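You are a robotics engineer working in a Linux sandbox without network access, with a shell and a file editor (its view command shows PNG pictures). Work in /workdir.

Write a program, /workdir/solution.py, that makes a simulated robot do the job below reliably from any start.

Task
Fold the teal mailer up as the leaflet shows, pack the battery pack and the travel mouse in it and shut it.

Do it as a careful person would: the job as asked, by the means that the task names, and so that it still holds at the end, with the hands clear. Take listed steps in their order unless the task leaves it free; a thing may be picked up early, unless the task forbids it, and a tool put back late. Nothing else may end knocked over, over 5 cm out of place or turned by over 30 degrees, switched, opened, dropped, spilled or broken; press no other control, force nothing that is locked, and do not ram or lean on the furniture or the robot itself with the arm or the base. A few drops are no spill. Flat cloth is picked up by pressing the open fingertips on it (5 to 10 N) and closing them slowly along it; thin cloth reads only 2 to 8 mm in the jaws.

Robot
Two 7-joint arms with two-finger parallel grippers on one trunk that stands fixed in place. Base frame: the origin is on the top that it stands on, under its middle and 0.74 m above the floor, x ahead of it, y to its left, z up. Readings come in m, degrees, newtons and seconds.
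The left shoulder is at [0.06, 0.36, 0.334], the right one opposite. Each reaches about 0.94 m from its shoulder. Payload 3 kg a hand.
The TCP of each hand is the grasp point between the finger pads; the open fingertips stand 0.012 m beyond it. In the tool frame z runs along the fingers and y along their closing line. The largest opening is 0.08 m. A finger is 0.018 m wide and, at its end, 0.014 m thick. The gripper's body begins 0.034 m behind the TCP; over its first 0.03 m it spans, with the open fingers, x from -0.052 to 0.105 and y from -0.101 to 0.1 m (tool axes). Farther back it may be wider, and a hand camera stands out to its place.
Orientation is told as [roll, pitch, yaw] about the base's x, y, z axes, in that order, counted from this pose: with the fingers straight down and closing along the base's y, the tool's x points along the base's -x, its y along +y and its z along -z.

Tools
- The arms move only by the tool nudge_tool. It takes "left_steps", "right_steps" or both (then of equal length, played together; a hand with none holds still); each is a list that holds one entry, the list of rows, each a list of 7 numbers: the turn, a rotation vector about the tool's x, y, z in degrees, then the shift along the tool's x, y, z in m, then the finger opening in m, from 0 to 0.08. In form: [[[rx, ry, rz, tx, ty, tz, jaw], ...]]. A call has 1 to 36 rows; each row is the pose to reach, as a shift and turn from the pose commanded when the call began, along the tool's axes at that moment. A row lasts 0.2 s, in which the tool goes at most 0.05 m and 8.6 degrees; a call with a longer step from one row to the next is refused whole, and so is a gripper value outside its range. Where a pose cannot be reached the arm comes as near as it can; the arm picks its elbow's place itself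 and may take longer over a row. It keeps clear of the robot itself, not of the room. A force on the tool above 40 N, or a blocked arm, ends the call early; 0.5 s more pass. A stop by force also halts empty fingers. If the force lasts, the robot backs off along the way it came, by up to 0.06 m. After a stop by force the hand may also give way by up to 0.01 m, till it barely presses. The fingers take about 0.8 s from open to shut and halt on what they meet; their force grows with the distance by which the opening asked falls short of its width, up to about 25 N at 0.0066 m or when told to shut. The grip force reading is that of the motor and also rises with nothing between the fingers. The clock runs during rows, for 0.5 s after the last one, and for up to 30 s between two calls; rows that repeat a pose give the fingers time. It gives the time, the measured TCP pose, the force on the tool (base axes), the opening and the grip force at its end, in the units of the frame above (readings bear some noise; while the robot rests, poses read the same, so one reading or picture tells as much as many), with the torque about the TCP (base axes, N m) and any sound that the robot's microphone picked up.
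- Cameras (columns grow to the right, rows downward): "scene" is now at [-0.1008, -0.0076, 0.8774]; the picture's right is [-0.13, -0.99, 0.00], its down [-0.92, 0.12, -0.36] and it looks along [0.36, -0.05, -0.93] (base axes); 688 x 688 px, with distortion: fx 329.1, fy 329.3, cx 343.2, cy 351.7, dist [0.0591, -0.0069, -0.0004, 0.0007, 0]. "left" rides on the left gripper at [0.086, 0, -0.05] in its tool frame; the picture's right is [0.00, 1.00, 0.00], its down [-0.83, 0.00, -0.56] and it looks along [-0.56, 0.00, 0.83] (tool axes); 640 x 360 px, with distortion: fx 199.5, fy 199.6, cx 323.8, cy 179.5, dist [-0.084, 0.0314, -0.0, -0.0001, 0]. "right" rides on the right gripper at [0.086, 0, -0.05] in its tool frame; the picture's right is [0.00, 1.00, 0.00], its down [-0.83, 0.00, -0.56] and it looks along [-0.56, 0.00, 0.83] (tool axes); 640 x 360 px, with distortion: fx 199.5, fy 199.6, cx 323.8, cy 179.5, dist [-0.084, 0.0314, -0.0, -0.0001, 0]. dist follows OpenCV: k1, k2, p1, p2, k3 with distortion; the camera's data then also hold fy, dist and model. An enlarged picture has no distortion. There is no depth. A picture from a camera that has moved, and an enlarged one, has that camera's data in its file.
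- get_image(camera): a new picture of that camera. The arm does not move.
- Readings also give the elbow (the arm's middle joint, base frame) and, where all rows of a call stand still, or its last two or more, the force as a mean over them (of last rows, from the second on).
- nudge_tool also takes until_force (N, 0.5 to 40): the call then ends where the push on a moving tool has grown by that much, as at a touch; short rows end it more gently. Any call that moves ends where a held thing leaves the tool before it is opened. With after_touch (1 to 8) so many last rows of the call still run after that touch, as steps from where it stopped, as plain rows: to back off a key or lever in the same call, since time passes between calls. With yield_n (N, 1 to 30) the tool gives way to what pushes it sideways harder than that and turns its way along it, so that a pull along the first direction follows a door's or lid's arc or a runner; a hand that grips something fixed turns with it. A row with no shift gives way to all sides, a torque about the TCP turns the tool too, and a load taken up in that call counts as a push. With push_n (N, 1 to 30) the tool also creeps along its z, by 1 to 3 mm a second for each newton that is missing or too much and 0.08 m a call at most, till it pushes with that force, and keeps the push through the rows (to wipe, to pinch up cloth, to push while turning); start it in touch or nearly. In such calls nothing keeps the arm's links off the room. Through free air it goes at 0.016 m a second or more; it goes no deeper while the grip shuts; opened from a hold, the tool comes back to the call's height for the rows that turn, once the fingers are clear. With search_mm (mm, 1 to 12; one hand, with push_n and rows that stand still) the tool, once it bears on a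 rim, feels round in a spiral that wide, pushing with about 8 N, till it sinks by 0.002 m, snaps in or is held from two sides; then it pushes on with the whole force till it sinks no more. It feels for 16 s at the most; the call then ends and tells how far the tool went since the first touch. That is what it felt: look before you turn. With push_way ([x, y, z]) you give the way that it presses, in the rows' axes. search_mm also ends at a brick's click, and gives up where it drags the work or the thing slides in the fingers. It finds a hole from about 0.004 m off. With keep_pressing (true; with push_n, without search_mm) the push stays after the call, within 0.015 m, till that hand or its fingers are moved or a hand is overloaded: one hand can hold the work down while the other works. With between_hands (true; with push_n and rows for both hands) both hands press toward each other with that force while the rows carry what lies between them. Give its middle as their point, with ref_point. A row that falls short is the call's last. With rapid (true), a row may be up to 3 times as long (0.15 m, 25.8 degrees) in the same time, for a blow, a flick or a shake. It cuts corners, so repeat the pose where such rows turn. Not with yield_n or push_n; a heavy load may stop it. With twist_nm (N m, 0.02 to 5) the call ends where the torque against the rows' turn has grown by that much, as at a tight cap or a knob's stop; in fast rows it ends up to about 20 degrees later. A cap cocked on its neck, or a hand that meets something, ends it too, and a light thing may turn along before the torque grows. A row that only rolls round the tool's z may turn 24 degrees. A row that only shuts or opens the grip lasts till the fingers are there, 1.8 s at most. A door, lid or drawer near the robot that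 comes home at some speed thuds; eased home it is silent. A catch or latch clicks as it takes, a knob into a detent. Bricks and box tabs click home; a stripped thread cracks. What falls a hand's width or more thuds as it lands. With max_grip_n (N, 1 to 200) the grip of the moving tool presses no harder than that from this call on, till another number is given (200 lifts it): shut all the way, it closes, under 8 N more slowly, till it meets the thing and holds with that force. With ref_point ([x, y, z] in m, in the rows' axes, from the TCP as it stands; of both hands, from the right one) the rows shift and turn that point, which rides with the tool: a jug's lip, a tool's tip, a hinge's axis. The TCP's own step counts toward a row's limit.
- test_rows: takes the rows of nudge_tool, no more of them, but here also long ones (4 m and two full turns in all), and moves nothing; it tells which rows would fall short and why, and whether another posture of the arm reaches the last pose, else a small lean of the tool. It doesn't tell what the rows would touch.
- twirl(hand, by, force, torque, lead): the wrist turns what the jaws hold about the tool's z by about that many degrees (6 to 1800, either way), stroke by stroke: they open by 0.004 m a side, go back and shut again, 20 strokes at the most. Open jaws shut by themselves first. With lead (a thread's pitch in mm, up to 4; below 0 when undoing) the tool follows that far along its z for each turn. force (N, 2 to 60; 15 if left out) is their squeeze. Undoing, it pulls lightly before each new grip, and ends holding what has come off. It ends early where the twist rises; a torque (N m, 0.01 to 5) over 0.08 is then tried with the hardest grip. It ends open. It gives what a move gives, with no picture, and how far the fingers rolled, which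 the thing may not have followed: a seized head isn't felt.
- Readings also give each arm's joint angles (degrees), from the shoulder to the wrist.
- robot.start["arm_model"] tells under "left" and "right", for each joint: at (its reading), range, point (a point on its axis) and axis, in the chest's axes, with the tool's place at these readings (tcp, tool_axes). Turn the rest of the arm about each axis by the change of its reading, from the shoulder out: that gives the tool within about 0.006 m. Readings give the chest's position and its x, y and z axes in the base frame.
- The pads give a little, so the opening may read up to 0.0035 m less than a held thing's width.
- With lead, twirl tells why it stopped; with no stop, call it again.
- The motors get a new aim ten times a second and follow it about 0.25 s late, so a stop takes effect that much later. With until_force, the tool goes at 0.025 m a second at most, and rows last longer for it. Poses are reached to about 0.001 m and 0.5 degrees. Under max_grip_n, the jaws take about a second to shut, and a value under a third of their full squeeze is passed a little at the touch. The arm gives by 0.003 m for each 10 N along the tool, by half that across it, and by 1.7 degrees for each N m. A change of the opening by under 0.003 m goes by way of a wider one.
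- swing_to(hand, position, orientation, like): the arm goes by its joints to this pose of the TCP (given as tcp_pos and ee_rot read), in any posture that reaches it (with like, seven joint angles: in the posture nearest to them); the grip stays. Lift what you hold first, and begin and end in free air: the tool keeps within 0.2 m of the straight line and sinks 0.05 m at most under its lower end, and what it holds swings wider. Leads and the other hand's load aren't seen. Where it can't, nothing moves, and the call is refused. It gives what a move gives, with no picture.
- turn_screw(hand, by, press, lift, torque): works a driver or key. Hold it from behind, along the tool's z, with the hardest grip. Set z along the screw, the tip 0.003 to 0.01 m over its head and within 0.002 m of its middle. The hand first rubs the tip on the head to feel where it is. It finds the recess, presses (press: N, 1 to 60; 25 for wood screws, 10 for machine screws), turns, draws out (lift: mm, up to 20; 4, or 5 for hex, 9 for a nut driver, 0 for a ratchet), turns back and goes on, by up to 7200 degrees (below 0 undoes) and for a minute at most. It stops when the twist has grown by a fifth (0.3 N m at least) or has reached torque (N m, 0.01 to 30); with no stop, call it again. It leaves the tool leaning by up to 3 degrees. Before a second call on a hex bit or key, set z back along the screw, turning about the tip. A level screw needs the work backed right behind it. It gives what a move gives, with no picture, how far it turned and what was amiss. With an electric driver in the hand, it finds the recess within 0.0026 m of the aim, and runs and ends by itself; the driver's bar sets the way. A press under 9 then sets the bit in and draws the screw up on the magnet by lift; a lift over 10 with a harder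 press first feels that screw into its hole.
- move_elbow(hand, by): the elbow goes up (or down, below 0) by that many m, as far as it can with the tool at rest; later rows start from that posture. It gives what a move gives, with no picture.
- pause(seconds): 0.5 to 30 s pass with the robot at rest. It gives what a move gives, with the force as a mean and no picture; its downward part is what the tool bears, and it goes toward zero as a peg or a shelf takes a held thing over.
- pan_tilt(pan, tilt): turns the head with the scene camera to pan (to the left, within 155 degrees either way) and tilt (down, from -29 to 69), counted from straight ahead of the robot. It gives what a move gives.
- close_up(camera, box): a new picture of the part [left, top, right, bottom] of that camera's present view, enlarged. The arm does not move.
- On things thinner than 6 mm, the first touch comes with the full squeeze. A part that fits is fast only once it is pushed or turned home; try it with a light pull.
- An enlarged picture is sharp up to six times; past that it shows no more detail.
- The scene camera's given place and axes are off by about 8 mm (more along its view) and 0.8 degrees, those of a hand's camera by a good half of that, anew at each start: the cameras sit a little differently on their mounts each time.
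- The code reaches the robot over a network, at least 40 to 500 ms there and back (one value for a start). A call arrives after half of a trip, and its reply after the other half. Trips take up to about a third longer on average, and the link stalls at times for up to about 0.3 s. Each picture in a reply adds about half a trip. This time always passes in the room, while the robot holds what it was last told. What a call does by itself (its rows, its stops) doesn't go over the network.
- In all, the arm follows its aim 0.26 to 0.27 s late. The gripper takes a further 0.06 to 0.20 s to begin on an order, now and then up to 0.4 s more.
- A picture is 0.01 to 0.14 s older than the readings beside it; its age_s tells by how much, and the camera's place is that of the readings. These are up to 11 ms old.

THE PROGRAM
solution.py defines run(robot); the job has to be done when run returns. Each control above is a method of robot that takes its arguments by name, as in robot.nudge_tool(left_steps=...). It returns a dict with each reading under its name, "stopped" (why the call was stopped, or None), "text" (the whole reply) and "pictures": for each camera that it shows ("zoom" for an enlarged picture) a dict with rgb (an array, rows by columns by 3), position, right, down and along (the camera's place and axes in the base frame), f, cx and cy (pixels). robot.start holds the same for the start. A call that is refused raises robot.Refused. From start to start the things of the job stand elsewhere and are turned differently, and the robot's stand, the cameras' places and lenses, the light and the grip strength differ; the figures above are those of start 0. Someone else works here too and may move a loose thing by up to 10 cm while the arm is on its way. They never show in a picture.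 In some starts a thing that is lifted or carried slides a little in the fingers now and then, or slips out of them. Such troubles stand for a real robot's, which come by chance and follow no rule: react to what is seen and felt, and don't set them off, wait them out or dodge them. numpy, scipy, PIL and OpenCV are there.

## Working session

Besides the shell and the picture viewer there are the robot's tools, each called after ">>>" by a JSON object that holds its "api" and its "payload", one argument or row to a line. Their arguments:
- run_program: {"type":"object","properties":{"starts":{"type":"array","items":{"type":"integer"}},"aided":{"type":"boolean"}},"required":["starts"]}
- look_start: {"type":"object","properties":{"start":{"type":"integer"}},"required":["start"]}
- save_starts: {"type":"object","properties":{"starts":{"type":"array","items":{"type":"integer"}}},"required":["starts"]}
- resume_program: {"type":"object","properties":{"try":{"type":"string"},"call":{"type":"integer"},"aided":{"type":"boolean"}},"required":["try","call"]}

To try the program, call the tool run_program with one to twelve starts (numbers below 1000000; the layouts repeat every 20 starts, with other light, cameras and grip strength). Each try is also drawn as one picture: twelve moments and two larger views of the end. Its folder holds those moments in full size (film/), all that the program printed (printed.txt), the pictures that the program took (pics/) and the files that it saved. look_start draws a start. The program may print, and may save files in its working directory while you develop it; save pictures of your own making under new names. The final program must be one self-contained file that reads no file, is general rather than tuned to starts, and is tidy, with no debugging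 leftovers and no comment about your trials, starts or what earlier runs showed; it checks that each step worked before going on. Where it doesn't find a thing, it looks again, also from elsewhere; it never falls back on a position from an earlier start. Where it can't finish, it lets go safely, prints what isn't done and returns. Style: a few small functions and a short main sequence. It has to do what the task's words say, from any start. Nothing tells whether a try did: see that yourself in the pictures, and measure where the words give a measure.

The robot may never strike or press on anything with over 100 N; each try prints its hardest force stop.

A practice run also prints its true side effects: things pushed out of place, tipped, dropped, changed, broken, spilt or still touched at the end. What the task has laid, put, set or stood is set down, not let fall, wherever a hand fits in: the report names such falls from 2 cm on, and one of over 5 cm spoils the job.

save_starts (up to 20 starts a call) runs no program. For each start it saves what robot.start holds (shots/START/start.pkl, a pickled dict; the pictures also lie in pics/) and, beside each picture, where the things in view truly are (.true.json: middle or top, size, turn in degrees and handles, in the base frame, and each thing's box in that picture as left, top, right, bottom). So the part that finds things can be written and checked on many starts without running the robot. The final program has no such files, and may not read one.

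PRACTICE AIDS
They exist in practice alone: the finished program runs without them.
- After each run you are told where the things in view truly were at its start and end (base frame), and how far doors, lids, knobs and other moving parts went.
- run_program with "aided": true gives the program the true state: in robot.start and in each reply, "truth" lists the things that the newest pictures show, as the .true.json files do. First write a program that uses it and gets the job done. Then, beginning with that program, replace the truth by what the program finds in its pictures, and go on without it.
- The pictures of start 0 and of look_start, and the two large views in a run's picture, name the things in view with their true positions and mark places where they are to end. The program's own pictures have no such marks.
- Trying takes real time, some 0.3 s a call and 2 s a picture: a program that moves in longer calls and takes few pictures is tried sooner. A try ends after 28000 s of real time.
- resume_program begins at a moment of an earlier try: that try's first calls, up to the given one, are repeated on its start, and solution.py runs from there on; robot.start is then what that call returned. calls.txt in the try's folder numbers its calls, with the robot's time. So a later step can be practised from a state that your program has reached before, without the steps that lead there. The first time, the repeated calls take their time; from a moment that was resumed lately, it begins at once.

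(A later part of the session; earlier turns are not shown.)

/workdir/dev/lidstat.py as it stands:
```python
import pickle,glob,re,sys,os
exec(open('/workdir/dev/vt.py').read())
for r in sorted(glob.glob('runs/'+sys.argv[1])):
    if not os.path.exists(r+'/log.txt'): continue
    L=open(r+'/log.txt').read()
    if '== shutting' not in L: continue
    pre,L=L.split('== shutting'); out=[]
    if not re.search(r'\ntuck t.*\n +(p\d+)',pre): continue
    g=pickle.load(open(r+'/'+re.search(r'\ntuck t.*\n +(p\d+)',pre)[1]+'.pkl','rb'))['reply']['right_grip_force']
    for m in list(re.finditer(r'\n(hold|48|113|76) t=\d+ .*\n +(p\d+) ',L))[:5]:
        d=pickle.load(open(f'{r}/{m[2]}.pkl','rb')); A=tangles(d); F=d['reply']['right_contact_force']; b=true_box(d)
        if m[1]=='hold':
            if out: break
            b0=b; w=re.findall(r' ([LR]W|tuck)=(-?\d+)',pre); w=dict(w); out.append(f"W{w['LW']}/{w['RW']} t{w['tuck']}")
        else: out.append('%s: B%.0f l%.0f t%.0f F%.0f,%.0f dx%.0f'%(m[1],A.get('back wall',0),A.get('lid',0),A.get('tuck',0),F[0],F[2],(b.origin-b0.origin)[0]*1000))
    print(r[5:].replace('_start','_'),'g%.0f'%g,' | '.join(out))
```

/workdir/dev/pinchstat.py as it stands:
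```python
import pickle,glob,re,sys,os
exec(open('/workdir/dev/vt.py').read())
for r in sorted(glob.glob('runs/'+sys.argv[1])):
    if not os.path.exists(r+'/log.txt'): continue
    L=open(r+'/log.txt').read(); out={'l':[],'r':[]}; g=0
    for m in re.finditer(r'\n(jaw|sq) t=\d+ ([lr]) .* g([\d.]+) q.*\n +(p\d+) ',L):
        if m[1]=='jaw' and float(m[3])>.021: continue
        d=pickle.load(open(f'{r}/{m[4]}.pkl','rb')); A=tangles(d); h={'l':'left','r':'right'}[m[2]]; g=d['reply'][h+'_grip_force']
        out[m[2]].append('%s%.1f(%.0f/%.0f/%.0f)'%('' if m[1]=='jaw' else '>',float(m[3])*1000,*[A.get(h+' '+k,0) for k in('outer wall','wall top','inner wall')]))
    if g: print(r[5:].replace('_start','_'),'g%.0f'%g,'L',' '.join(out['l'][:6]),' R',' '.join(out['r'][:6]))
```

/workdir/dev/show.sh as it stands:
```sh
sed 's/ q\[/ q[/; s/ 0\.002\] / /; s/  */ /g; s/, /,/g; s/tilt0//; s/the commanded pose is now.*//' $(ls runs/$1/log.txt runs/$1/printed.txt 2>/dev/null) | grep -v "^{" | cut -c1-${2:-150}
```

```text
truly, parts that move: teal mailer right front ear turns from 90 (shut) to 0 (open) degrees: -0 at the start, -21.6 to 162.7 on the way, 84.6 at the end; teal mailer front wall turns from 90 (shut) to 0 (open) degrees: 0 at the start, 0 to 145.8 on the way, 86 at the end; teal mailer left inner wall turns from 90 (shut) to 0 (open) degrees: 0 at the start, 0 to 111.5 on the way, 91.8 at the end; teal mailer left wall top turns from 90 (shut) to 0 (open) degrees: 0 at the start, -0.2 to 98.5 on the way, 87.5 at the end; teal mailer left front ear turns from 90 (shut) to 0 (open) degrees: -0 at the start, -21.6 to 163.2 on the way, 89.4 at the end; teal mailer right outer wall turns from 90 (shut) to 0 (open) degrees: -0 at the start, -2.6 to 7.7 on the way, 6.2 at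 the end; teal mailer right wall top turns from 90 (shut) to 0 (open) degrees: 0 at the start, -0.4 to 20.4 on the way, 20.4 at the end; teal mailer right inner wall turns from 90 (shut) to 0 (open) degrees: 0 at the start, -1 to 3.3 on the way, -0.9 at the end
Stopped: the right side flap did not stay raised. Not done: the right side, packing the battery pack, packing the travel mouse, the left wing, the tuck and the right wing, shutting the lid.

start 82: the program ran to its end; ended at 1044 s after 483 calls; force stops 0; side effects: none; picture: runs/084_start82/film.png
truly, at the start (base frame, m): teal mailer middle [0.335, -0.029, 0.002], turned 127.0 degrees; battery pack middle [0.412, 0.182, 0.008], turned -168.0 degrees; teal mailer inside top [0.332, -0.031, 0.003], turned 127.0 degrees; travel mouse middle [0.305, -0.38, 0.013], turned 96.0 degrees; teal mailer left inner wall middle [0.446, -0.177, 0.002], turned to 0.0 degrees (shut 90.0, open 0.0); teal mailer front wall middle [0.401, 0.021, 0.002], turned to 0.0 degrees (shut 90.0, open 0.0); teal mailer left wall top middle [0.427, -0.151, 0.002], turned to -0.0 degrees (shut 90.0, open 0.0); teal mailer left front ear middle [0.467, -0.068, 0.002], turned to -0.0 degrees (shut 90.0, open 0.0); teal mailer left back ear middle [0.336, -0.167, 0.002], turned to 0.0 degrees (shut 90.0, open 0.0); teal mailer right front ear middle [0.334, 0.109, 0.002], turned to -0.0 degrees (shut 90.0, open 0.0); teal mailer left outer wall middle [0.407, -0.125, 0.002], turned to -0.0 degrees (shut 90.0, open 0.0); teal mailer left lid wing middle [0.263, -0.209, 0.002], turned to 0.0 degrees (shut 90.0, open 0.0); teal mailer right outer wall middle [0.262, 0.067, 0.002], turned to -0.0 degrees (shut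 90.0, open 0.0)
truly, at the end (base frame, m): teal mailer middle [0.396, 0.001, 0.002], turned -89.0 degrees; teal mailer left wall top middle [0.395, 0.089, 0.061], turned to 88.6 degrees (shut 90.0, open 0.0); teal mailer right wall top middle [0.397, -0.086, 0.061], turned to 88.3 degrees (shut 90.0, open 0.0); teal mailer left outer wall middle [0.395, 0.092, 0.031], turned to 89.5 degrees (shut 90.0, open 0.0); teal mailer left back ear middle [0.428, 0.089, 0.032], turned to 89.4 degrees (shut 90.0, open 0.0); teal mailer right outer wall middle [0.398, -0.09, 0.031], turned to 89.5 degrees (shut 90.0, open 0.0); teal mailer right back ear middle [0.431, -0.086, 0.032], turned to 89.4 degrees (shut 90.0, open 0.0); teal mailer left inner wall middle [0.395, 0.085, 0.032], turned to 90.7 degrees (shut 90.0, open 0.0); teal mailer left lid wing middle [0.403, 0.079, 0.036], turned to 94.5 degrees (shut 90.0, open 0.0); teal mailer right inner wall middle [0.397, -0.083, 0.032], turned to 91.0 degrees (shut 90.0, open 0.0); teal mailer right lid wing middle [0.406, -0.076, 0.036], turned to 96.2 degrees (shut 90.0, open 0.0); teal mailer lid middle [0.404, 0.001, 0.058], turned to 98.6 degrees (shut 90.0, open 0.0); teal mailer back wall middle [0.453, 0.002, 0.031], turned to 83.8 degrees (shut 90.0, open 0.0); teal mailer tuck flap middle [0.349, 0.001, 0.03], turned to 80.1 degrees (shut 90.0, open 0.0); teal mailer front wall middle [0.343, 0.0, 0.031], turned to 91.2 degrees (shut 90.0, open 0.0); red trackball ball middle [0.115, -0.509, 0.024], turned 157.0 degrees
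truly, parts that move: teal mailer left inner wall turns from 90 (shut) to 0 (open) degrees: 0 at the start, 0 to 118.1 on the way, 90.7 at the end; teal mailer front wall turns from 90 (shut) to 0 (open) degrees: 0 at the start, 0 to 146.1 on the way, 91.2 at the end; teal mailer left wall top turns from 90 (shut) to 0 (open) degrees: -0 at the start, -0.2 to 98.4 on the way, 88.6 at the end; teal mailer left front ear turns from 90 (shut) to 0 (open) degrees: -0 at the start, -22.5 to 163.2 on the way, 89.5 at the end; teal mailer left back ear turns from 90 (shut) to 0 (open) degrees: 0 at the start, 0 to 162.4 on the way, 89.4 at the end; teal mailer right front ear turns from 90 (shut) to 0 (open) degrees: -0 at the start, -22.5 to 162.6 on the way, 89.5 at the end; teal mailer left outer wall turns from 90 (shut) to 0 (open) degrees: -0 at the start, -0.1 to 90.4 on the way, 89.5 at the end; teal mailer left lid wing turns from 90 (shut) to 0 (open) degrees: 0 at the start, 0 to 162.6 on the way, 94.5 at the end
The mailer is folded, packed and shut.

start 87: the program ran to its end; ended at 1032 s after 497 calls; force stops 1, the hardest at 40 N; side effects: none; picture: runs/084_start87/film.png
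truly, at the start (base frame, m): teal mailer middle [0.274, 0.008, 0.002], turned 102.0 degrees; battery pack middle [0.344, 0.294, 0.008], turned 47.0 degrees; teal mailer inside top [0.27, 0.007, 0.003], turned 102.0 degrees; travel mouse middle [0.305, -0.38, 0.013], turned 96.0 degrees; teal mailer left front ear middle [0.378, -0.083, 0.002], turned to -0.0 degrees (shut 90.0, open 0.0); teal mailer left inner wall middle [0.314, -0.174, 0.002], turned to 0.0 degrees (shut 90.0, open 0.0); teal mailer left wall top middle [0.307, -0.142, 0.002], turned to 0.0 degrees (shut 90.0, open 0.0); teal mailer left outer wall middle [0.3, -0.11, 0.002], turned to -0.0 degrees (shut 90.0, open 0.0); teal mailer front wall middle [0.355, 0.026, 0.002], turned to 0.0 degrees (shut 90.0, open 0.0); teal mailer right front ear middle [0.33, 0.134, 0.002], turned to -0.0 degrees (shut 90.0, open 0.0); teal mailer left back ear middle [0.217, -0.118, 0.002], turned to 0.0 degrees (shut 90.0, open 0.0)
truly, at the end (base frame, m): teal mailer middle [0.394, -0.002, 0.002], turned -90.0 degrees; teal mailer right wall top middle [0.394, -0.09, 0.061], turned to 87.5 degrees (shut 90.0, open 0.0); teal mailer left wall top middle [0.394, 0.086, 0.061], turned to 88.3 degrees (shut 90.0, open 0.0); teal mailer right outer wall middle [0.394, -0.093, 0.031], turned to 89.5 degrees (shut 90.0, open 0.0); teal mailer right back ear middle [0.428, -0.09, 0.032], turned to 89.4 degrees (shut 90.0, open 0.0); teal mailer left outer wall middle [0.395, 0.089, 0.031], turned to 89.5 degrees (shut 90.0, open 0.0); teal mailer left back ear middle [0.428, 0.086, 0.032], turned to 89.4 degrees (shut 90.0, open 0.0); teal mailer right inner wall middle [0.394, -0.086, 0.032], turned to 91.7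 degrees (shut 90.0, open 0.0); teal mailer right lid wing middle [0.403, -0.079, 0.036], turned to 94.9 degrees (shut 90.0, open 0.0); teal mailer left inner wall middle [0.394, 0.082, 0.032], turned to 91.0 degrees (shut 90.0, open 0.0); teal mailer left lid wing middle [0.403, 0.076, 0.036], turned to 95.0 degrees (shut 90.0, open 0.0); red trackball ball middle [0.158, -0.502, 0.024], turned -160.0 degrees; teal mailer lid middle [0.402, -0.002, 0.058], turned to 98.6 degrees (shut 90.0, open 0.0); small white dish middle [0.158, -0.502, 0.01], turned -160.0 degrees; teal mailer back wall middle [0.452, -0.002, 0.031], turned to 83.9 degrees (shut 90.0, open 0.0); teal mailer tuck flap middle [0.347, -0.002, 0.03], turned to 80.2 degrees (shut 90.0, open 0.0)
truly, parts that move: teal mailer left front ear turns from 90 (shut) to 0 (open) degrees: -0 at the start, -23 to 163.4 on the way, 89.4 at the end; teal mailer left inner wall turns from 90 (shut) to 0 (open) degrees: 0 at the start, 0 to 116 on the way, 91 at the end; teal mailer left wall top turns from 90 (shut) to 0 (open) degrees: 0 at the start, -0.2 to 98.8 on the way, 88.3 at the end; teal mailer left outer wall turns from 90 (shut) to 0 (open) degrees: -0 at the start, -0 to 90.5 on the way, 89.5 at the end; teal mailer front wall turns from 90 (shut) to 0 (open) degrees: 0 at the start, 0 to 146.3 on the way, 91.1 at the end; teal mailer right front ear turns from 90 (shut) to 0 (open) degrees: -0 at the start, -23 to 162.9 on the way, 89.5 at the end; teal mailer left back ear turns from 90 (shut) to 0 (open) degrees: 0 at the start, 0 to 165.1 on the way, 89.4 at the end; teal mailer right inner wall turns from 90 (shut) to 0 (open) degrees: 0 at the start, 0 to 119 on the way, 91.7 at the end
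The mailer is folded, packed and shut.

start 97: the program ran to its end; ended at 932 s after 490 calls; force stops 1, the hardest at 40 N; side effects: none; picture: runs/084_start97/film.png
truly, at the start (base frame, m): teal mailer middle [0.305, -0.087, 0.002], turned 103.0 degrees; battery pack middle [0.339, 0.166, 0.008], turned 170.0 degrees; teal mailer inside top [0.301, -0.088, 0.003], turned 103.0 degrees; travel mouse middle [0.305, -0.48, 0.013], turned 96.0 degrees; teal mailer right front ear middle [0.36, 0.04, 0.002], turned to -0.0 degrees (shut 90.0, open 0.0); teal mailer front wall middle [0.386, -0.068, 0.002], turned to 0.0 degrees (shut 90.0, open 0.0); teal mailer left front ear middle [0.411, -0.176, 0.002], turned to -0.0 degrees (shut 90.0, open 0.0); teal mailer right outer wall middle [0.278, 0.03, 0.002], turned to -0.0 degrees (shut 90.0, open 0.0); teal mailer right wall top middle [0.27, 0.062, 0.002], turned to 0.0 degrees (shut 90.0, open 0.0); teal mailer right inner wall middle [0.263, 0.094, 0.002], turned to 0.0 degrees (shut 90.0, open 0.0); teal mailer left inner wall middle [0.348, -0.268, 0.002], turned to 0.0 degrees (shut 90.0, open 0.0); teal mailer left wall top middle [0.34, -0.236, 0.002], turned to 0.0 degrees (shut 90.0, open 0.0); teal mailer left outer wall middle [0.333, -0.204, 0.002], turned to -0.0 degrees (shut 90.0, open 0.0); teal mailer right back ear middle [0.2, 0.002, 0.002], turned to 0.0 degrees (shut 90.0, open 0.0); teal mailer back wall middle [0.224, -0.106, 0.002], turned to -0.0 degrees (shut 90.0, open 0.0)
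truly, at the end (base frame, m): teal mailer middle [0.392, -0.002, 0.002], turned -91.0 degrees; teal mailer right wall top middle [0.392, -0.09, 0.061], turned to 87.5 degrees (shut 90.0, open 0.0); teal mailer left wall top middle [0.393, 0.086, 0.061], turned to 87.4 degrees (shut 90.0, open 0.0); teal mailer right outer wall middle [0.391, -0.093, 0.031], turned to 89.5 degrees (shut 90.0, open 0.0); teal mailer right back ear middle [0.425, -0.09, 0.032], turned to 89.4 degrees (shut 90.0, open 0.0); teal mailer left outer wall middle [0.393, 0.089, 0.031], turned to 89.5 degrees (shut 90.0, open 0.0); teal mailer left back ear middle [0.427, 0.086, 0.032], turned to 89.4 degrees (shut 90.0, open 0.0); teal mailer right inner wall middle [0.392, -0.086, 0.032], turned to 91.8 degrees (shut 90.0, open 0.0); teal mailer right lid wing middle [0.4, -0.078, 0.037], turned to 98.3 degrees (shut 90.0, open 0.0); teal mailer left inner wall middle [0.393, 0.082, 0.032], turned to 91.9 degrees (shut 90.0, open 0.0); teal mailer left lid wing middle [0.401, 0.076, 0.036], turned to 95.0 degrees (shut 90.0, open 0.0); teal mailer lid middle [0.4, -0.002, 0.058], turned to 98.6 degrees (shut 90.0, open 0.0); teal mailer back wall middle [0.45, -0.002, 0.031], turned to 83.9 degrees (shut 90.0, open 0.0); teal mailer tuck flap middle [0.345, -0.001, 0.03], turned to 80.1 degrees (shut 90.0, open 0.0); teal mailer front wall middle [0.339, -0.001, 0.031], turned to 91.1 degrees (shut 90.0, open 0.0); red trackball ball middle [0.101, -0.564, 0.024], turned 166.0 degrees
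truly, parts that move: teal mailer right front ear turns from 90 (shut) to 0 (open) degrees: -0 at the start, -21.1 to 163.4 on the way, 89.5 at the end; teal mailer front wall turns from 90 (shut) to 0 (open) degrees: 0 at the start, 0 to 145.6 on the way, 91.1 at the end; teal mailer left front ear turns from 90 (shut) to 0 (open) degrees: -0 at the start, -21.1 to 163.4 on the way, 89.5 at the end; teal mailer right outer wall turns from 90 (shut) to 0 (open) degrees: -0 at the start, -0 to 90.5 on the way, 89.5 at the end; teal mailer right wall top turns from 90 (shut) to 0 (open) degrees: 0 at the start, -0.4 to 90.6 on the way, 87.5 at the end; teal mailer right inner wall turns from 90 (shut) to 0 (open) degrees: 0 at the start, 0 to 116.3 on the way, 91.8 at the end; teal mailer left inner wall turns from 90 (shut) to 0 (open) degrees: 0 at the start, 0 to 115 on the way, 91.9 at the end; teal mailer left wall top turns from 90 (shut) to 0 (open) degrees: 0 at the start, -0.2 to 89.6 on the way, 87.4 at the end
The mailer is folded, packed and shut.
```

```bash
cd /workdir; python dev/lidstat.py '084*' | cut -c1-170; python dev/pinchstat.py '084*' | cut -c1-170; sh dev/show.sh 084_start95 170 | sed -n '/== the front/,$p' | cut -c1-160
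```

```text
084_40 g20 W95/98 t44 | 48: B91 l44 t44 F2,2 dx0 | 113: B91 l47 t113 F-3,2 dx1 | 76: B91 l70 t110 F0,4 dx0
084_45 g20 W97/98 t44 | 48: B91 l44 t44 F1,2 dx0 | 113: B91 l48 t112 F-3,3 dx0 | 76: B91 l70 t107 F-2,6 dx0
084_58 g33 W98/97 t43 | 48: B91 l45 t43 F0,2 dx0 | 113: B91 l46 t113 F0,3 dx0 | 76: B91 l73 t104 F-2,5 dx0
084_72 g20 W96/98 t44 | 48: B91 l45 t44 F1,2 dx0 | 113: B91 l48 t111 F-2,1 dx0 | 76: B91 l71 t104 F-3,6 dx0
084_82 g32 48: B84 l55 t48 F1,1 dx-1 | 113: B84 l59 t103 F-4,2 dx-1 | 76: B84 l81 t95 F-2,3 dx-1
084_83 g35 W94/98 t44 | 48: B91 l44 t44 F3,2 dx0 | 113: B91 l46 t106 F-2,2 dx0 | 76: B91 l71 t105 F-2,6 dx0
084_87 g40 48: B84 l55 t47 F1,1 dx-1 | 113: B84 l60 t98 F-3,3 dx-1 | 113: B84 l61 t108 F-3,2 dx-1 | 76: B84 l84 t95 F0,3 dx-1
084_93 g27 W94/96 t44 | 48: B91 l45 t44 F2,-0 dx0 | 113: B91 l48 t109 F-3,4 dx0 | 76: B90 l73 t103 F-2,4 dx0
084_97 g25 48: B84 l56 t47 F1,0 dx-5 | 113: B84 l61 t98 F-3,2 dx-5 | 76: B85 l80 t96 F0,3 dx-5
084_40 g20 L 11.3(90/71/109) >9.3(90/80/100)  R 11.3(90/68/112) >9.5(90/80/100)
084_45 g20 L 11.5(90/71/109) >9.7(90/81/100)  R 10.9(90/69/111) >9.5(90/80/100)
084_58 g32 L 10.9(90/67/113) >9.0(90/79/101)  R 10.6(90/65/115) >9.2(90/77/104)
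084_72 g18 L 11.1(90/71/109) >9.3(90/80/100)  R 11.0(90/66/114) >9.3(90/78/102)
084_82 g32 L 10.8(90/62/118) >9.1(90/74/106)  R 10.8(90/60/120) >9.0(90/72/108)
084_83 g35 L 10.5(90/61/118) >9.0(90/73/107)  R 10.2(90/60/120) >9.0(90/71/109)
084_86 g23 L 10.8(90/61/118) >8.9(90/73/107)  R 10.8(90/61/118) >9.1(90/74/106)
084_87 g40 L 10.7(90/64/116) >9.0(90/75/105)  R 10.0(90/61/119) >8.9(90/71/109)
084_88 g39 L 8.8(90/69/111) >8.9(90/70/110)  R 
084_93 g27 L 10.9(90/66/114) >9.2(90/78/102)  R 10.6(90/61/119) >9.0(90/73/107)
084_97 g25 L 10.9(90/65/115) >9.2(90/76/104)  R 11.0(90/63/116) >9.2(90/75/106)
== the front wall 52.4 #42
 p06 LOOK t=52 #45 [0.65] FW~0 err[-1.2 0.3 0. ] | @[0.3,0.21] 75
dragged t=75 r p[0.3412,0.1068,0.0179] d[-0.1 0.3 2.8] F[-4.7,2.2,12.0] g0.0798 q[ 56 40 -4 110 33 54 28]
 p07 LOOK t=81 #55 [0.06,0.76] FW~0 err[-0.8 0.2 0.1] | @[0.363,0.137] 75
dragged t=98 r p[0.3579,0.0809,0.0181] d[0.1 0.5 2.3] F[-2.9,3.5,9.4] g0.0799 q[ 52 38 -2 112 30 54 27]
 p08 LOOK t=105 #64 [0.06,0.77] FW~0 err[-0.7 -0.1 0.1] | @[0.389,0.091] 74
grip t=116 r p[0.4668,0.0439,0.026] d[0.5 1.3 0.1] F[-1.0,0.6,1.9] g0.0031 q[ 33 53 0 88 38 83 -61]
 p09 r FW=34 @[0.388,0.093] 74
upright t=122 r p[0.436,0.0514,0.0448] d[0. 0.2 2.8] F[0.0,-0.9,5.6] g0.0029 q[ 64 32 -15 124 18 26 -40]
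 p10 r FW=90 @[0.391,0.09] 74
down t=133 r p[0.2954,-0.0763,0.045] d[0. 0. 0.] F[-0.2,0.4,1.7] g0.0029 q[ 96 18 -34 156 49 13 70]
 p11 LOOK t=143 #80 [0.64] FW~56 err[ 0.6 -0.5 -0.1] | FW=56 @[0.36,-0.062] -56
folded t=162 r p[0.3566,-0.1049,0.0399] d[-0.9 -2. 4.4] F[-4.6,-6.3,12.6] g0.0002 q[ 47 19 -5 162 0 -15 8]
 p12 r FW=144 LFE=-17 RFE=-17 @[0.362,-0.061] -56
 p13 LOOK t=190 #92 [0.4,0.4] FW~87 err[ 1. -0.6 0.1] !RFE+9 | FW=87 LFE=-12 RFE=-12 @[0.362,-0.061] -56
== the ears 190.3 #92
peg t=204 r p[0.3653,-0.1294,0.0287] d[-1.3 0.2 0.5] F[0.6,0.0,-0.7] g0.0002 q[ -23 32 49 147 -45 33 -133]
 p14 r FW=77 RFE=164 @[0.362,-0.061] -56
push t=216 r p[0.5078,-0.1393,0.0037] d[ 0.2 -0.7 -0.1] F[1.6,-4.3,-0.7] g0.0002 q[-16 40 34 131 -28 21 -85]
levered t=219 r p[0.5062,-0.1371,0.0211] d[ 0.6 -0.4 0.5] F[3.5,-2.5,1.3] g0.0002 q[-18 37 36 133 -27 22 -86]
 p15 r RBE=21 RFE=85 @[0.362,-0.061] -56
 p16 r RBE=163 @[0.362,-0.061] -56
 p17 LOOK t=230 #111 [0.55] RFE~85 RBE~85 err[ 0.6 -1.3 0.1] | RBE=84 @[0.362,-0.062] -56
 p18 LOOK t=235 #116 [0.77] err[ 0.6 -1. 0.1] | @[0.362,-0.061] -56
grip t=243 r p[0.3282,-0.1141,0.0415] d[-1.3 0.5 -0.5] F[-0.4,-0.1,0.6] g0.0029 q[ 40 14 2 160 -1 6 -81]
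down t=248 r p[0.2975,0.0765,0.044] d[ 1.7 -0.1 2. ] F[3.8,0.2,-0.5] g0.0047 q[ 73 25 -10 136 12 19 -3]
 p19 LOOK t=255 #127 [0.82] FW~87 err[ 0.9 -0.2 0.1] | FW=87 @[0.357,0.074] -115
grip t=264 r p[0.2957,0.0743,0.0431] d[ 0.6 -0.8 1.1] F[2.4,0.0,-0.2] g0.0028 q[ 62 24 -1 137 0 19 -3]
down t=268 r p[0.2977,0.0774,0.0429] d[1.9 0.8 0.9] F[2.4,0.5,0.2] g0.0046 q[ 64 25 -2 136 2 19 4]
 p20 LOOK t=275 #138 [0.83] FW~87 err[ 0.8 -0. -0. ] | RW=-2 @[0.358,0.077] -116
grip t=284 r p[0.2968,0.0785,0.0424] d[0.2 0.3 0.4] F[1.1,0.3,-0.1] g0.0028 q[ 60 25 1 136 -2 19 -1]
down t=288 r p[0.2967,0.0768,0.0424] d[0.9 0.2 0.4] F[2.6,1.5,-0.3] g0.0049 q[ 62 25 0 137 -1 18 6]
 p21 LOOK t=295 #149 [0.82] FW~87 err[ 1.2 -0.1 0.1] | @[0.357,0.076] -116
grip t=304 r p[0.2945,0.0769,0.0408] d[-0.6 0.2 -1.2] F[2.3,-0.8,-0.3] g0.003 q[ 62 25 0 137 1 18 -4]
down t=307 r p[0.2959,0.0778,0.042] d[0.1 1.2 0. ] F[3.4,0.3,-0.2] g0.0051 q[ 64 25 -2 137 2 18 4]
 p22 LOOK t=314 #160 [0.82] FW~87 err[ 0.9 -0.1 0.1] | @[0.356,0.078] -115
Stopped: the mailer could not be carried to its place. Not done: the ears,the back wall and the left side,the right side,packing the battery pack,packing the tr
Stopped: the mailer could not be carried to its place. Not done: the ears,the back wall and the left side,the right side,packing the battery pack,packing the tr
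```

```bash
cd /workdir; sh dev/show.sh 084_start88 170 | sed -n '/== the right side/,$p' | cut -c1-170; echo; sh dev/show.sh 084_start86 170 | sed -n '/== clearing/,/== the front/p;/== packing/,$p' | cut -c1-170
```

```text
== the right side 445.9 #232
 p46 LOOK t=447 #236 [0.41,0.41] err[0.2 0.5 0.2] !RBE+13 | @[0.375,0.066] -123
down t=455 l p[0.3898,0.0872,0.0427] d[-0.2 -0.3 0.7] F[-0.1,0.1,-0.4] g0.0096 q[ 43 18 -3 149 3 12 37]
 p47 LOOK t=455 #243 [0.47,0.47] err[ 1.3 0.5 -0.3] | @[0.399,0.0] -90
 p48 r ROW=0 @[0.4,0.0] -90 tilt1
 p49 r RIW=3 ROW=8 RWT=4 @[0.399,-0.001] -90
up t=476 r p[0.3921,-0.1058,0.1182] d[-0.8 0.2 0.4] F[0.3,0.5,0.7] g0.0003 q[ 25 4 10 153 89 28 42]
 p50 r ROW=5 @[0.399,-0.001] -90
 p51 r RIW=-1 RWT=14 @[0.4,-0.001] -90
 p52 LOOK t=480 #258 [0.47,0.47] ROW~8 err[ 0.7 -0.3 -0.3] !RWT-12 | @[0.4,-0.001] -90
 p53 r @[0.399,0.0] -90 tilt1
 p54 r @[0.4,-0.002] -90
up t=499 r p[0.393,-0.1059,0.1176] d[-0.2 0.5 -0.2] F[0.8,-0.2,0.1] g0.0003 q[ 25 4 9 153 88 28 42]
 p55 r @[0.4,-0.003] -90
 p56 r RWT=19 @[0.4,-0.003] -90
 p57 LOOK t=502 #273 [0.47,0.47] ROW~7 err[ 0.3 -0.1 -0.3] !RIW+9 !RWT-11 | @[0.4,-0.003] -90
 p58 r @[0.4,-0.002] -90
 p59 r @[0.4,-0.003] -90
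up t=522 r p[0.3928,-0.1073,0.1175] d[-0.5 0.8 -0.3] F[-0.3,-0.4,1.1] g0.0003 q[ 23 4 11 153 88 28 42]
 p60 r RBE=69 @[0.399,-0.003] -90
 p61 r @[0.399,-0.003] -90
 p62 LOOK t=525 #288 [0.48,0.48] ROW~7 err[ 1.1 0.6 -0.2] !RIW+10 !RWT-11 | @[0.399,-0.003] -90
Stopped: the right side flap did not stay raised. Not done: the right side,packing the battery pack,packing the travel mouse,the left wing,the tuck and the right wing,shu
Stopped: the right side flap did not stay raised. Not done: the right side,packing the battery pack,packing the travel mouse,the left wing,the tuck and the right wing,shu

== clearing the work area 28.5 #17
 find p01 battery pack 0.00 [ 0.279 -0.453] 40 err [0.4 0.2] -0
 find p02 travel mouse 0.00 [0.117 0.178] 3 err [2.1 0.8] -1
 find p03 battery pack 0.00 [ 0.279 -0.453] 220 err [0.6 0. ] -0
 find p04 travel mouse 0.00 [0.117 0.178] 3 err [2.1 0.9] -1
 close travel mouse 0.99 [0.116 0.179] 183 err [1.5 1.8] -1
item t=46 r p[0.1236,0.1795,0.02] d[ 0.7 0.3 -1. ] F[-0.3,-0.4,0.1] g0.0508 q[ 73 37 4 117 42 45 38]
shifted t=56 r p[0.3924,-0.3892,0.02] d[-0.4 0.5 -1.5] F[-1.4,0.9,3.7] g0.0508 q[ 20 22 -31 151 70 46 9]
 find p05 travel mouse 0.00 [ 0.391 -0.38 ] 97 err [-1. 0.1] 0
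== the front wall 63.4 #43
== packing the battery pack 661.0 #350
 p73 LOOK t=661 #353 [0.65] err[ 1. 0. -0.] | @[0.4,-0.001] -90
 find p74 travel mouse 0.00 [ 0.391 -0.38 ] 97 err [-0.6 0.2] 0
 find p75 battery pack 0.00 [ 0.279 -0.454] 40 err [0.6 0.5] -0
 close battery pack 0.87 [ 0.28 -0.453] 40 err [-0.9 0.8] -0
item t=675 r p[0.2834,-0.457,0.0188] d[ 0.5 -0.7 -0.3] F[0.0,-0.5,-0.4] g0.0537 q[-26 12 3 168 24 20 4]
shifted t=679 r p[0.367,-0.4986,0.0186] d[ 0.2 0.1 -1. ] F[-0.6,-1.1,1.4] g0.0537 q[-25 18 0 152 18 28 9]
 p76 LOOK t=686 #373 [0.64] err[ 1. 0.1 -0. ] | @[0.4,-0.001] -90
 find p77 travel mouse 0.00 [ 0.391 -0.38 ] 97 err [-0.7 0.5] 0
 find p78 battery pack 0.00 [ 0.364 -0.496] 40 err [0.6 1.6] 1
 close battery pack 0.81 [ 0.364 -0.493] 40 err [-1.8 -0. ] 1
item t=698 r p[0.3656,-0.4924,0.0195] d[1.2 0.4 0.7] F[0.4,-0.1,-0.5] g0.0316 q[-23 17 1 164 6 -1 -68]
 p79 LOOK t=698 #388 [0.65] err[ 1.3 -0. -0.1] | LBE=89 @[0.4,-0.001] -90
STOP 701.5 #389 nudge_tool stopped in row 11 (right hand): the held thing left the tool; 
 p80 LOOK t=708 #395 [0.65] err[1. 0.1 0. ] | @[0.4,-0.001] -90
 find p81 travel mouse 0.00 [ 0.391 -0.38 ] 97 err [-1. -0.8] -0
Stopped: the battery pack was not found. Not done: packing the battery pack,packing the travel mouse,the left wing,the tuck and the right wing,shutting the lid.
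Stopped: the battery pack was not found. Not done: packing the battery pack,packing the travel mouse,the left wing,the tuck and the right wing,shutting the lid.
```

```bash
cd /workdir && wc -l dev/head.py dev/base.py dev/vision.py dev/items.py dev/steps.py dev/job.py dev/aid.py && cat dev/job.py
```

```text
   54 dev/head.py
  252 dev/base.py
  234 dev/vision.py
  169 dev/items.py
  698 dev/steps.py
  329 dev/job.py
   85 dev/aid.py
 1821 total


def pick(rig, eyes, kind, choose):
    """Take an item, looking at it again from close by; gives its place and the grasp."""
    item, missed = eyes.find(kind), 0
    for _ in tries(f"the {kind.name} could not be taken", 7):
        grasps = choose(item)
        if not grasps:
            raise Trouble(f"the {kind.name} lies out of reach")
        grasp = grasps[missed // 2 % len(grasps)]
        hand, back = grasp.hand, -grasp.pose[1][:, 2]
        rig.swing(hand, shifted(grasp.pose, back * HOVER))
        rig.go(hand, (*shifted(grasp.pose, back * 0.06), WIDE_OPEN), *[shifted(grasp.pose, back * 0.036)] * 3)
        match, close = spot_item(eyes.view(hand), kind, eyes.table)
        twist = wrap(2 * (close.yaw - item.yaw)) / 2
        note('close', kind, match, close)
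        below = match > 0.5 and distance(close.origin, item.origin) < 0.018 and abs(twist) < 15
        if below:
            pose = close.origin + turn(Z, twist) @ (grasp.pose[0] - item.origin), turn(Z, twist) @ grasp.pose[1]
            if rig.go(hand, *[shifted(pose, back * height * MM) for height in (34, 22, 13, 6, 0)]):
                rig.grip(hand, 0.0)
                trace('item', rig, hand)
                if rig.holds(hand, grasp.width):
                    return close, grasp._replace(pose=pose)
            missed += 1
        leave_item(rig, hand)
        item = close if match > 0.7 and not below else eyes.find(kind)


def clear_work_area(rig, eyes):
    """Move aside each item that the blank would sweep as it is turned, or that lies between the arms."""
    box, middles = eyes.mailer.frame(), (PIVOT, X * (eyes.table.edge - 0.26))
    for kind, second in ((BATTERY, MOUSE), (MOUSE, BATTERY)):
        reach = SWEEP + kind.length * MM / 2
        keep_off = [*((middle, reach) for middle in middles), (box.at(-180, 0), 0.1), (box.at(180, 0), 0.1)]
        for attempt in tries(f"the {kind.name} could not be moved aside", 4):
            place = eyes.find(kind).origin
            if min(distance(place, middle) for middle in middles) > reach - 0.02 * (attempt > 0):
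                break
            neighbours = [eyes.find(second).origin]
            item, grasp = pick(rig, eyes, kind, lambda item: item_grasps(item, kind))
            radii = NEAREST + 0.008, np.clip(distance(item.origin, SHOULDER[grasp.hand]), 0.25, 0.315)
            goal = free_spot(grasp.hand, kind, eyes.table, item.origin, item.origin, keep_off, neighbours, radii)
            shift_item(rig, item, grasp, goal)


def slide_blank(rig, eyes):
    """Slide the blank till its front wall sticks out beyond the table or, without such an edge, is clear of the robot."""
    for _ in tries("the blank could not be slid into place", 8):
        box = eyes.look("front wall")
        x, y, _ = box.at(0, -HALF_DEEP)
        if eyes.table.free_edge:
            by, slack, gain = np.array([eyes.table.edge + 0.011 - x, np.clip(y, -0.07, 0.07) - y, 0]), 0.06, 1.3
        else:
            by, slack, gain = np.array([eyes.table.edge - 0.345 - x, -0.02 - y, 0]), 0.028, 1.15
        if -0.03 < by[0] < 0.012 and abs(by[1]) < slack:
            return box
        drag(rig, box, by * min(gain, 0.14 / np.linalg.norm(by)))


def bend_over_edge(rig, eyes):
    """Bend the front wall up at the table's edge; gives the hand that then holds it."""
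    for _ in tries("the front wall could not be gripped"):
        box = slide_blank(rig, eyes)
        hand = nearer_hand(box.at(0, -350))
        if raise_front_wall(rig, box, hand):
            eyes.mailer["front wall"] = 60
            return hand
        let_go(rig, hand)
        rig.stand_by(hand)


def bend_on_table(rig, eyes):
    """Bend the front wall up on the table; gives the hand that is to take it."""
    for _ in tries("the front wall could not be lifted", 5):
        lift_front_wall(rig, slide_blank(rig, eyes), "right")
        eyes.mailer["front wall"] = 60
        eyes.look("front wall")
        if eyes.mailer["front wall"] > 47:
            return "right"


def move_mailer(rig, eyes, hand, camera, goal):
    """Carry the mailer by its front wall, which that hand may be holding already, till it is seen at a goal."""
    grasp = by_front_wall(camera)
    for _ in tries("the mailer could not be carried to its place", 4):
        box = eyes.mailer.frame()
        if rig.holds(hand, CARD) or take(rig, hand, grasp(box), -box.y * 0.028 * cos(eyes.mailer["front wall"])):
            carry(rig, hand, grasp, box, goal)
            eyes.mailer.put(goal)
        let_go(rig, hand)
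        rig.stand_by(hand)
        box = eyes.look("front wall")
        if distance(box.origin, goal.origin) < 0.014 and abs(wrap(box.yaw - goal.yaw)) < 6:
            return


def hold_blank(rig, eyes, hand):
    """Hold the blank down by a side flap or, where that lies too near the arm's base, by the lid."""
    press_floor(rig, eyes.mailer.frame(), hand, *((146, 34) if eyes.table.free_edge else (70, 172)), WIDE_OPEN)


def fold_front_wall(rig, eyes):
    """Bend the front wall up, bring the blank to the work place by it, and crease it to stand upright."""
    hand = bend_over_edge(rig, eyes) if eyes.table.free_edge else bend_on_table(rig, eyes)
    move_mailer(rig, eyes, hand, eyes.mailer.frame().side(hand), work_place(eyes.table, "right"))
    hold_blank(rig, eyes, "left")
    for _ in tries("the front wall did not stay up"):
        crease_front_wall(rig, eyes.mailer.frame(), "right")
        eyes.look("front wall")
        if eyes.mailer["front wall"] > 80:
            return
        hold_down(rig, "left")


def fold_ears(rig, eyes, hand):
    """Fold in the two ears at that hand's end, while the other hand holds the blank down."""
    mailer, front, back = eyes.mailer, f"{hand} front ear", f"{hand} back ear"
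    for _ in tries(f"the {hand} ears did not stay folded", 5):
        if mailer[front] < 76:
            fold_front_ear(rig, mailer.frame(), hand)
            mailer[front] = 86
        if mailer[back] < 76:
            fold_back_ear(rig, mailer.frame(), hand, eyes.table.free_edge)
            mailer[back] = 86
        withdraw(rig, hand)
        rig.stand_by(hand)
        eyes.look(front, back)
        if min(mailer[front], mailer[back]) >= 76:
            return withdraw(rig, other(hand))
        hold_down(rig, other(hand))


def fold_all_ears(rig, eyes):
    fold_ears(rig, eyes, "right")
    rig.stand_by("left")
    eyes.look()
    move_mailer(rig, eyes, "right", 1, work_place(eyes.table, "left"))
    hold_blank(rig, eyes, "right")
    fold_ears(rig, eyes, "left")


def bend_side_flap(rig, eyes, hand):
    """Bend a side flap up far enough to get a finger under it, while the other hand holds the mailer by a wall."""
    name = f"{hand} outer wall"
    for _ in tries(f"the {hand} side flap did not stay raised"):
        crease_side_flap(rig, eyes.mailer.frame(), hand)
        eyes.mailer[name] = 41
        eyes.look(name)
        if eyes.mailer[name] > 27:
            return


def raise_back_wall(rig, eyes):
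    """Raise the back wall with the left hand; the right one ends up keeping it there."""
    for _ in tries("the back wall could not be raised", 4):
        box = eyes.mailer.frame()
        press_floor(rig, box, "right", 187, -8, 0.036)
        if not eyes.table.free_edge and eyes.mailer["back wall"] < 12:
            crease_back_wall(rig, box, "left")
            eyes.mailer["back wall"] = 20
            box = eyes.look("back wall")
        clear = eyes.table.free_edge or eyes.mailer["back wall"] >= 12
        if clear and raise_lid(rig, box, "left", eyes.mailer["back wall"]):
            rig.push("left", -Z, 7, keep_pressing=True)
            rig.go("right", *[shifted(rig.pose("right"), Z * height) for height in (0.01, 0.07)], step=0.016)
            eyes.mailer.expect({"back wall": 92, "lid": 7, "tuck": -8})
            pin_back_wall(rig, eyes.look(), "left")
            eyes.mailer.expect({"back wall": 84, "lid": -5, "tuck": 0, "right back ear": 100})
            eyes.look("back wall")
            if 76 < eyes.mailer["back wall"] < 96:
                return
        let_go(rig, "left")
        leave_back_ear(rig, box, "right")
        rig.stand_by("left")
        eyes.look("back wall", "lid")


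def close_side(rig, eyes, hand, holder=None):
    """Raise a side's outer wall, roll its inner wall over the ears and press the tabs home."""
    roll_side_wall(rig, eyes.mailer.frame(), hand)
    eyes.mailer.expect({f"{hand} outer wall": 90, f"{hand} wall top": 87, f"{hand} inner wall": 58})
    pinch_side_wall(rig, eyes.look(), hand, holder)
    eyes.mailer.expect({f"{hand} wall top": 71, f"{hand} inner wall": 109})
    seat_tabs(rig, eyes.look(), hand, holder)
    eyes.mailer.lock({f"{hand} {panel}": 90 for panel in ("front ear", "back ear", "outer wall", "wall top", "inner wall")})


def build_left_side(rig, eyes):
    for _ in tries("the front wall could not be gripped"):
        if take(rig, "right", by_front_wall(1)(eyes.look())):
            break
        let_go(rig, "right")
    eyes.mailer["front wall"] = 88
    bend_side_flap(rig, eyes, "left")
    if eyes.table.free_edge:
        let_go(rig, "right")
        eyes.look()
    else:
        place = work_place(eyes.table, "left")
        move_mailer(rig, eyes, "right", 1, Frame(place.origin + Y * 0.11, place.yaw))
    raise_back_wall(rig, eyes)
    close_side(rig, eyes, "left", "right")
    leave_back_ear(rig, eyes.mailer.frame(), "right")


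def build_right_side(rig, eyes):
    """The left hand, still at its finished wall, turns the mailer by it and then holds it down."""
    grasp, goal = by_side_wall("left"), work_place(eyes.table)
    eyes.mailer["right back ear"] = 86
    for _ in tries("the mailer could not be carried to its place", 4):
        rig.go("left", (*shifted(rig.pose("left"), Z * 0.008), 0.04))
        box = eyes.look()
        rig.go("left", grasp(box), step=0.012)
        rig.grip("left", 0.0)
        carry(rig, "left", grasp, box, goal)
        eyes.mailer.put(goal)
        box = eyes.look()
        if rig.holds("left", 9.3) and distance(box.origin, goal.origin) < 0.014 and abs(wrap(box.yaw - goal.yaw)) < 6:
            break
    bend_side_flap(rig, eyes, "right")
    hold_wall_top(rig, eyes.mailer.frame(), "left")
    box = eyes.look()
    close_side(rig, eyes, "right")
    eyes.mailer.lock({"front wall": 88, "back wall": 87})
    rise(rig, "left", Y * 0.025)
    rig.stand_by("left")
    rig.go("right", (*shifted(rig.pose("right"), Z * 0.008), 0.03), step=0.012)
    rise(rig, "right", -box.y * 0.005)
    rig.stand_by("right")


def pack(rig, eyes, kind, *waiting):
    """Put an item in; one that can't be taken upright by its long sides is first shifted beside the mailer."""
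    def choose(item):
        grasps = [grasp for grasp in item_grasps(item, kind) if grasp.hand == nearer_hand(item.origin)]
        return [grasp for grasp in grasps if not grasp.lean and grasp.width == kind.width] or grasps

    for _ in tries(f"the {kind.name} could not be packed", 7):
        box = eyes.look()
        if eyes.is_packed(kind):
            return
        neighbours = [eyes.find(second).origin for second in waiting]
        item, grasp = pick(rig, eyes, kind, choose)
        if grasp.lean or grasp.width != kind.width:
            goal = free_spot(grasp.hand, kind, eyes.table, item.origin, box.origin, [(box.origin, 0.21)], neighbours)
            shift_item(rig, item, grasp, goal)
        else:
            lay_in(rig, eyes.look(), grasp, kind)


def fold_lid_flaps(rig, eyes, hand, with_tuck):
    """Fold the wing at that hand's end, after the tuck if asked, while the other hand holds the front wall."""
    holder, wing, mailer = other(hand), f"{hand} wing", eyes.mailer
    for _ in tries(f"the lid's {hand} flaps did not stay folded", 4):
        box = eyes.look("lid", wing, "tuck")
        tuck_due, wing_due = with_tuck and mailer["tuck"] < 30, mailer[wing] < 87
        if not tuck_due and not wing_due:
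            return
        way = out_from_under_lid(box, holder)
        rig.swing(holder, way[-1])
        rig.go(holder, *way[::-1], step=0.012)
        rig.grip(holder, 0.0)
        trace('grip', rig, holder)
        if rig.holds(holder, CARD):
            rig.push(holder, -Z, 12, keep_pressing=True)
            if tuck_due:
                crease_tuck(rig, box, hand, mailer["lid"], mailer["tuck"])
                mailer["tuck"] = 52
            if wing_due:
                fold_wing(rig, box, hand)
                mailer[wing] = 94
            rig.stand_by(hand)
        rig.grip(holder, WIDE_OPEN)
        rig.go(holder, *way, step=0.012)
        rig.stand_by(holder)


def shut(rig, eyes):
    mailer = eyes.mailer
    for attempt in tries("the lid did not stay shut"):
        hold_from_side(rig, mailer.frame(), "left")
        if attempt:
            reopen_lid(rig, mailer.frame(), "right")
            mailer.expect({"lid": 10, "tuck": 45})
            eyes.look("lid", "tuck")
        shut_lid(rig, mailer.frame(), "right", mailer["lid"])
        rig.stand_by(*HANDS)
        mailer.expect({"lid": 90, "tuck": 88})
        eyes.look("lid")
        if 84 < mailer["lid"] < 106:
            return


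def give_up(rig):
    """Set down what is held, open both hands and take them away."""
    for hand in HANDS:
        if rig.jaw[hand] == 0 and rig.gap(hand) > 0.02:
            p, R = rig.pose(hand)
            rig.go(hand, (np.r_[p[:2], 0.018], R), step=0.005, until_force=5)
        slack = 0.065 if 0.001 < rig.gap(hand) < 0.007 else 0.012     # a single wall needs room to spring back
        rig.grip(hand, min(rig.gap(hand) + slack, WIDE_OPEN))
        rise(rig, hand, np.zeros(3))


STAGES = (("finding the mailer", lambda rig, eyes: eyes.survey()),
          ("clearing the work area", clear_work_area),
          ("the front wall", fold_front_wall),
          ("the ears", fold_all_ears),
          ("the back wall and the left side", build_left_side),
          ("the right side", build_right_side),
          ("packing the battery pack", lambda rig, eyes: pack(rig, eyes, BATTERY, MOUSE)),
          ("packing the travel mouse", lambda rig, eyes: pack(rig, eyes, MOUSE)),
          ("the left wing", lambda rig, eyes: fold_lid_flaps(rig, eyes, "left", False)),
          ("the tuck and the right wing", lambda rig, eyes: fold_lid_flaps(rig, eyes, "right", True)),
          ("shutting the lid", shut))


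def run(robot):
    rig = Rig(robot)
    eyes = Eyes(rig)
    for index, (_, stage) in enumerate(STAGES):
        try:
            stage(rig, eyes)
        except (Trouble, robot.Refused) as trouble:
            give_up(rig)
            print(f"Stopped: {trouble}. Not done: {', '.join(name for name, _ in STAGES[index:])}.")
            return
    print("The mailer is folded, packed and shut.")
```

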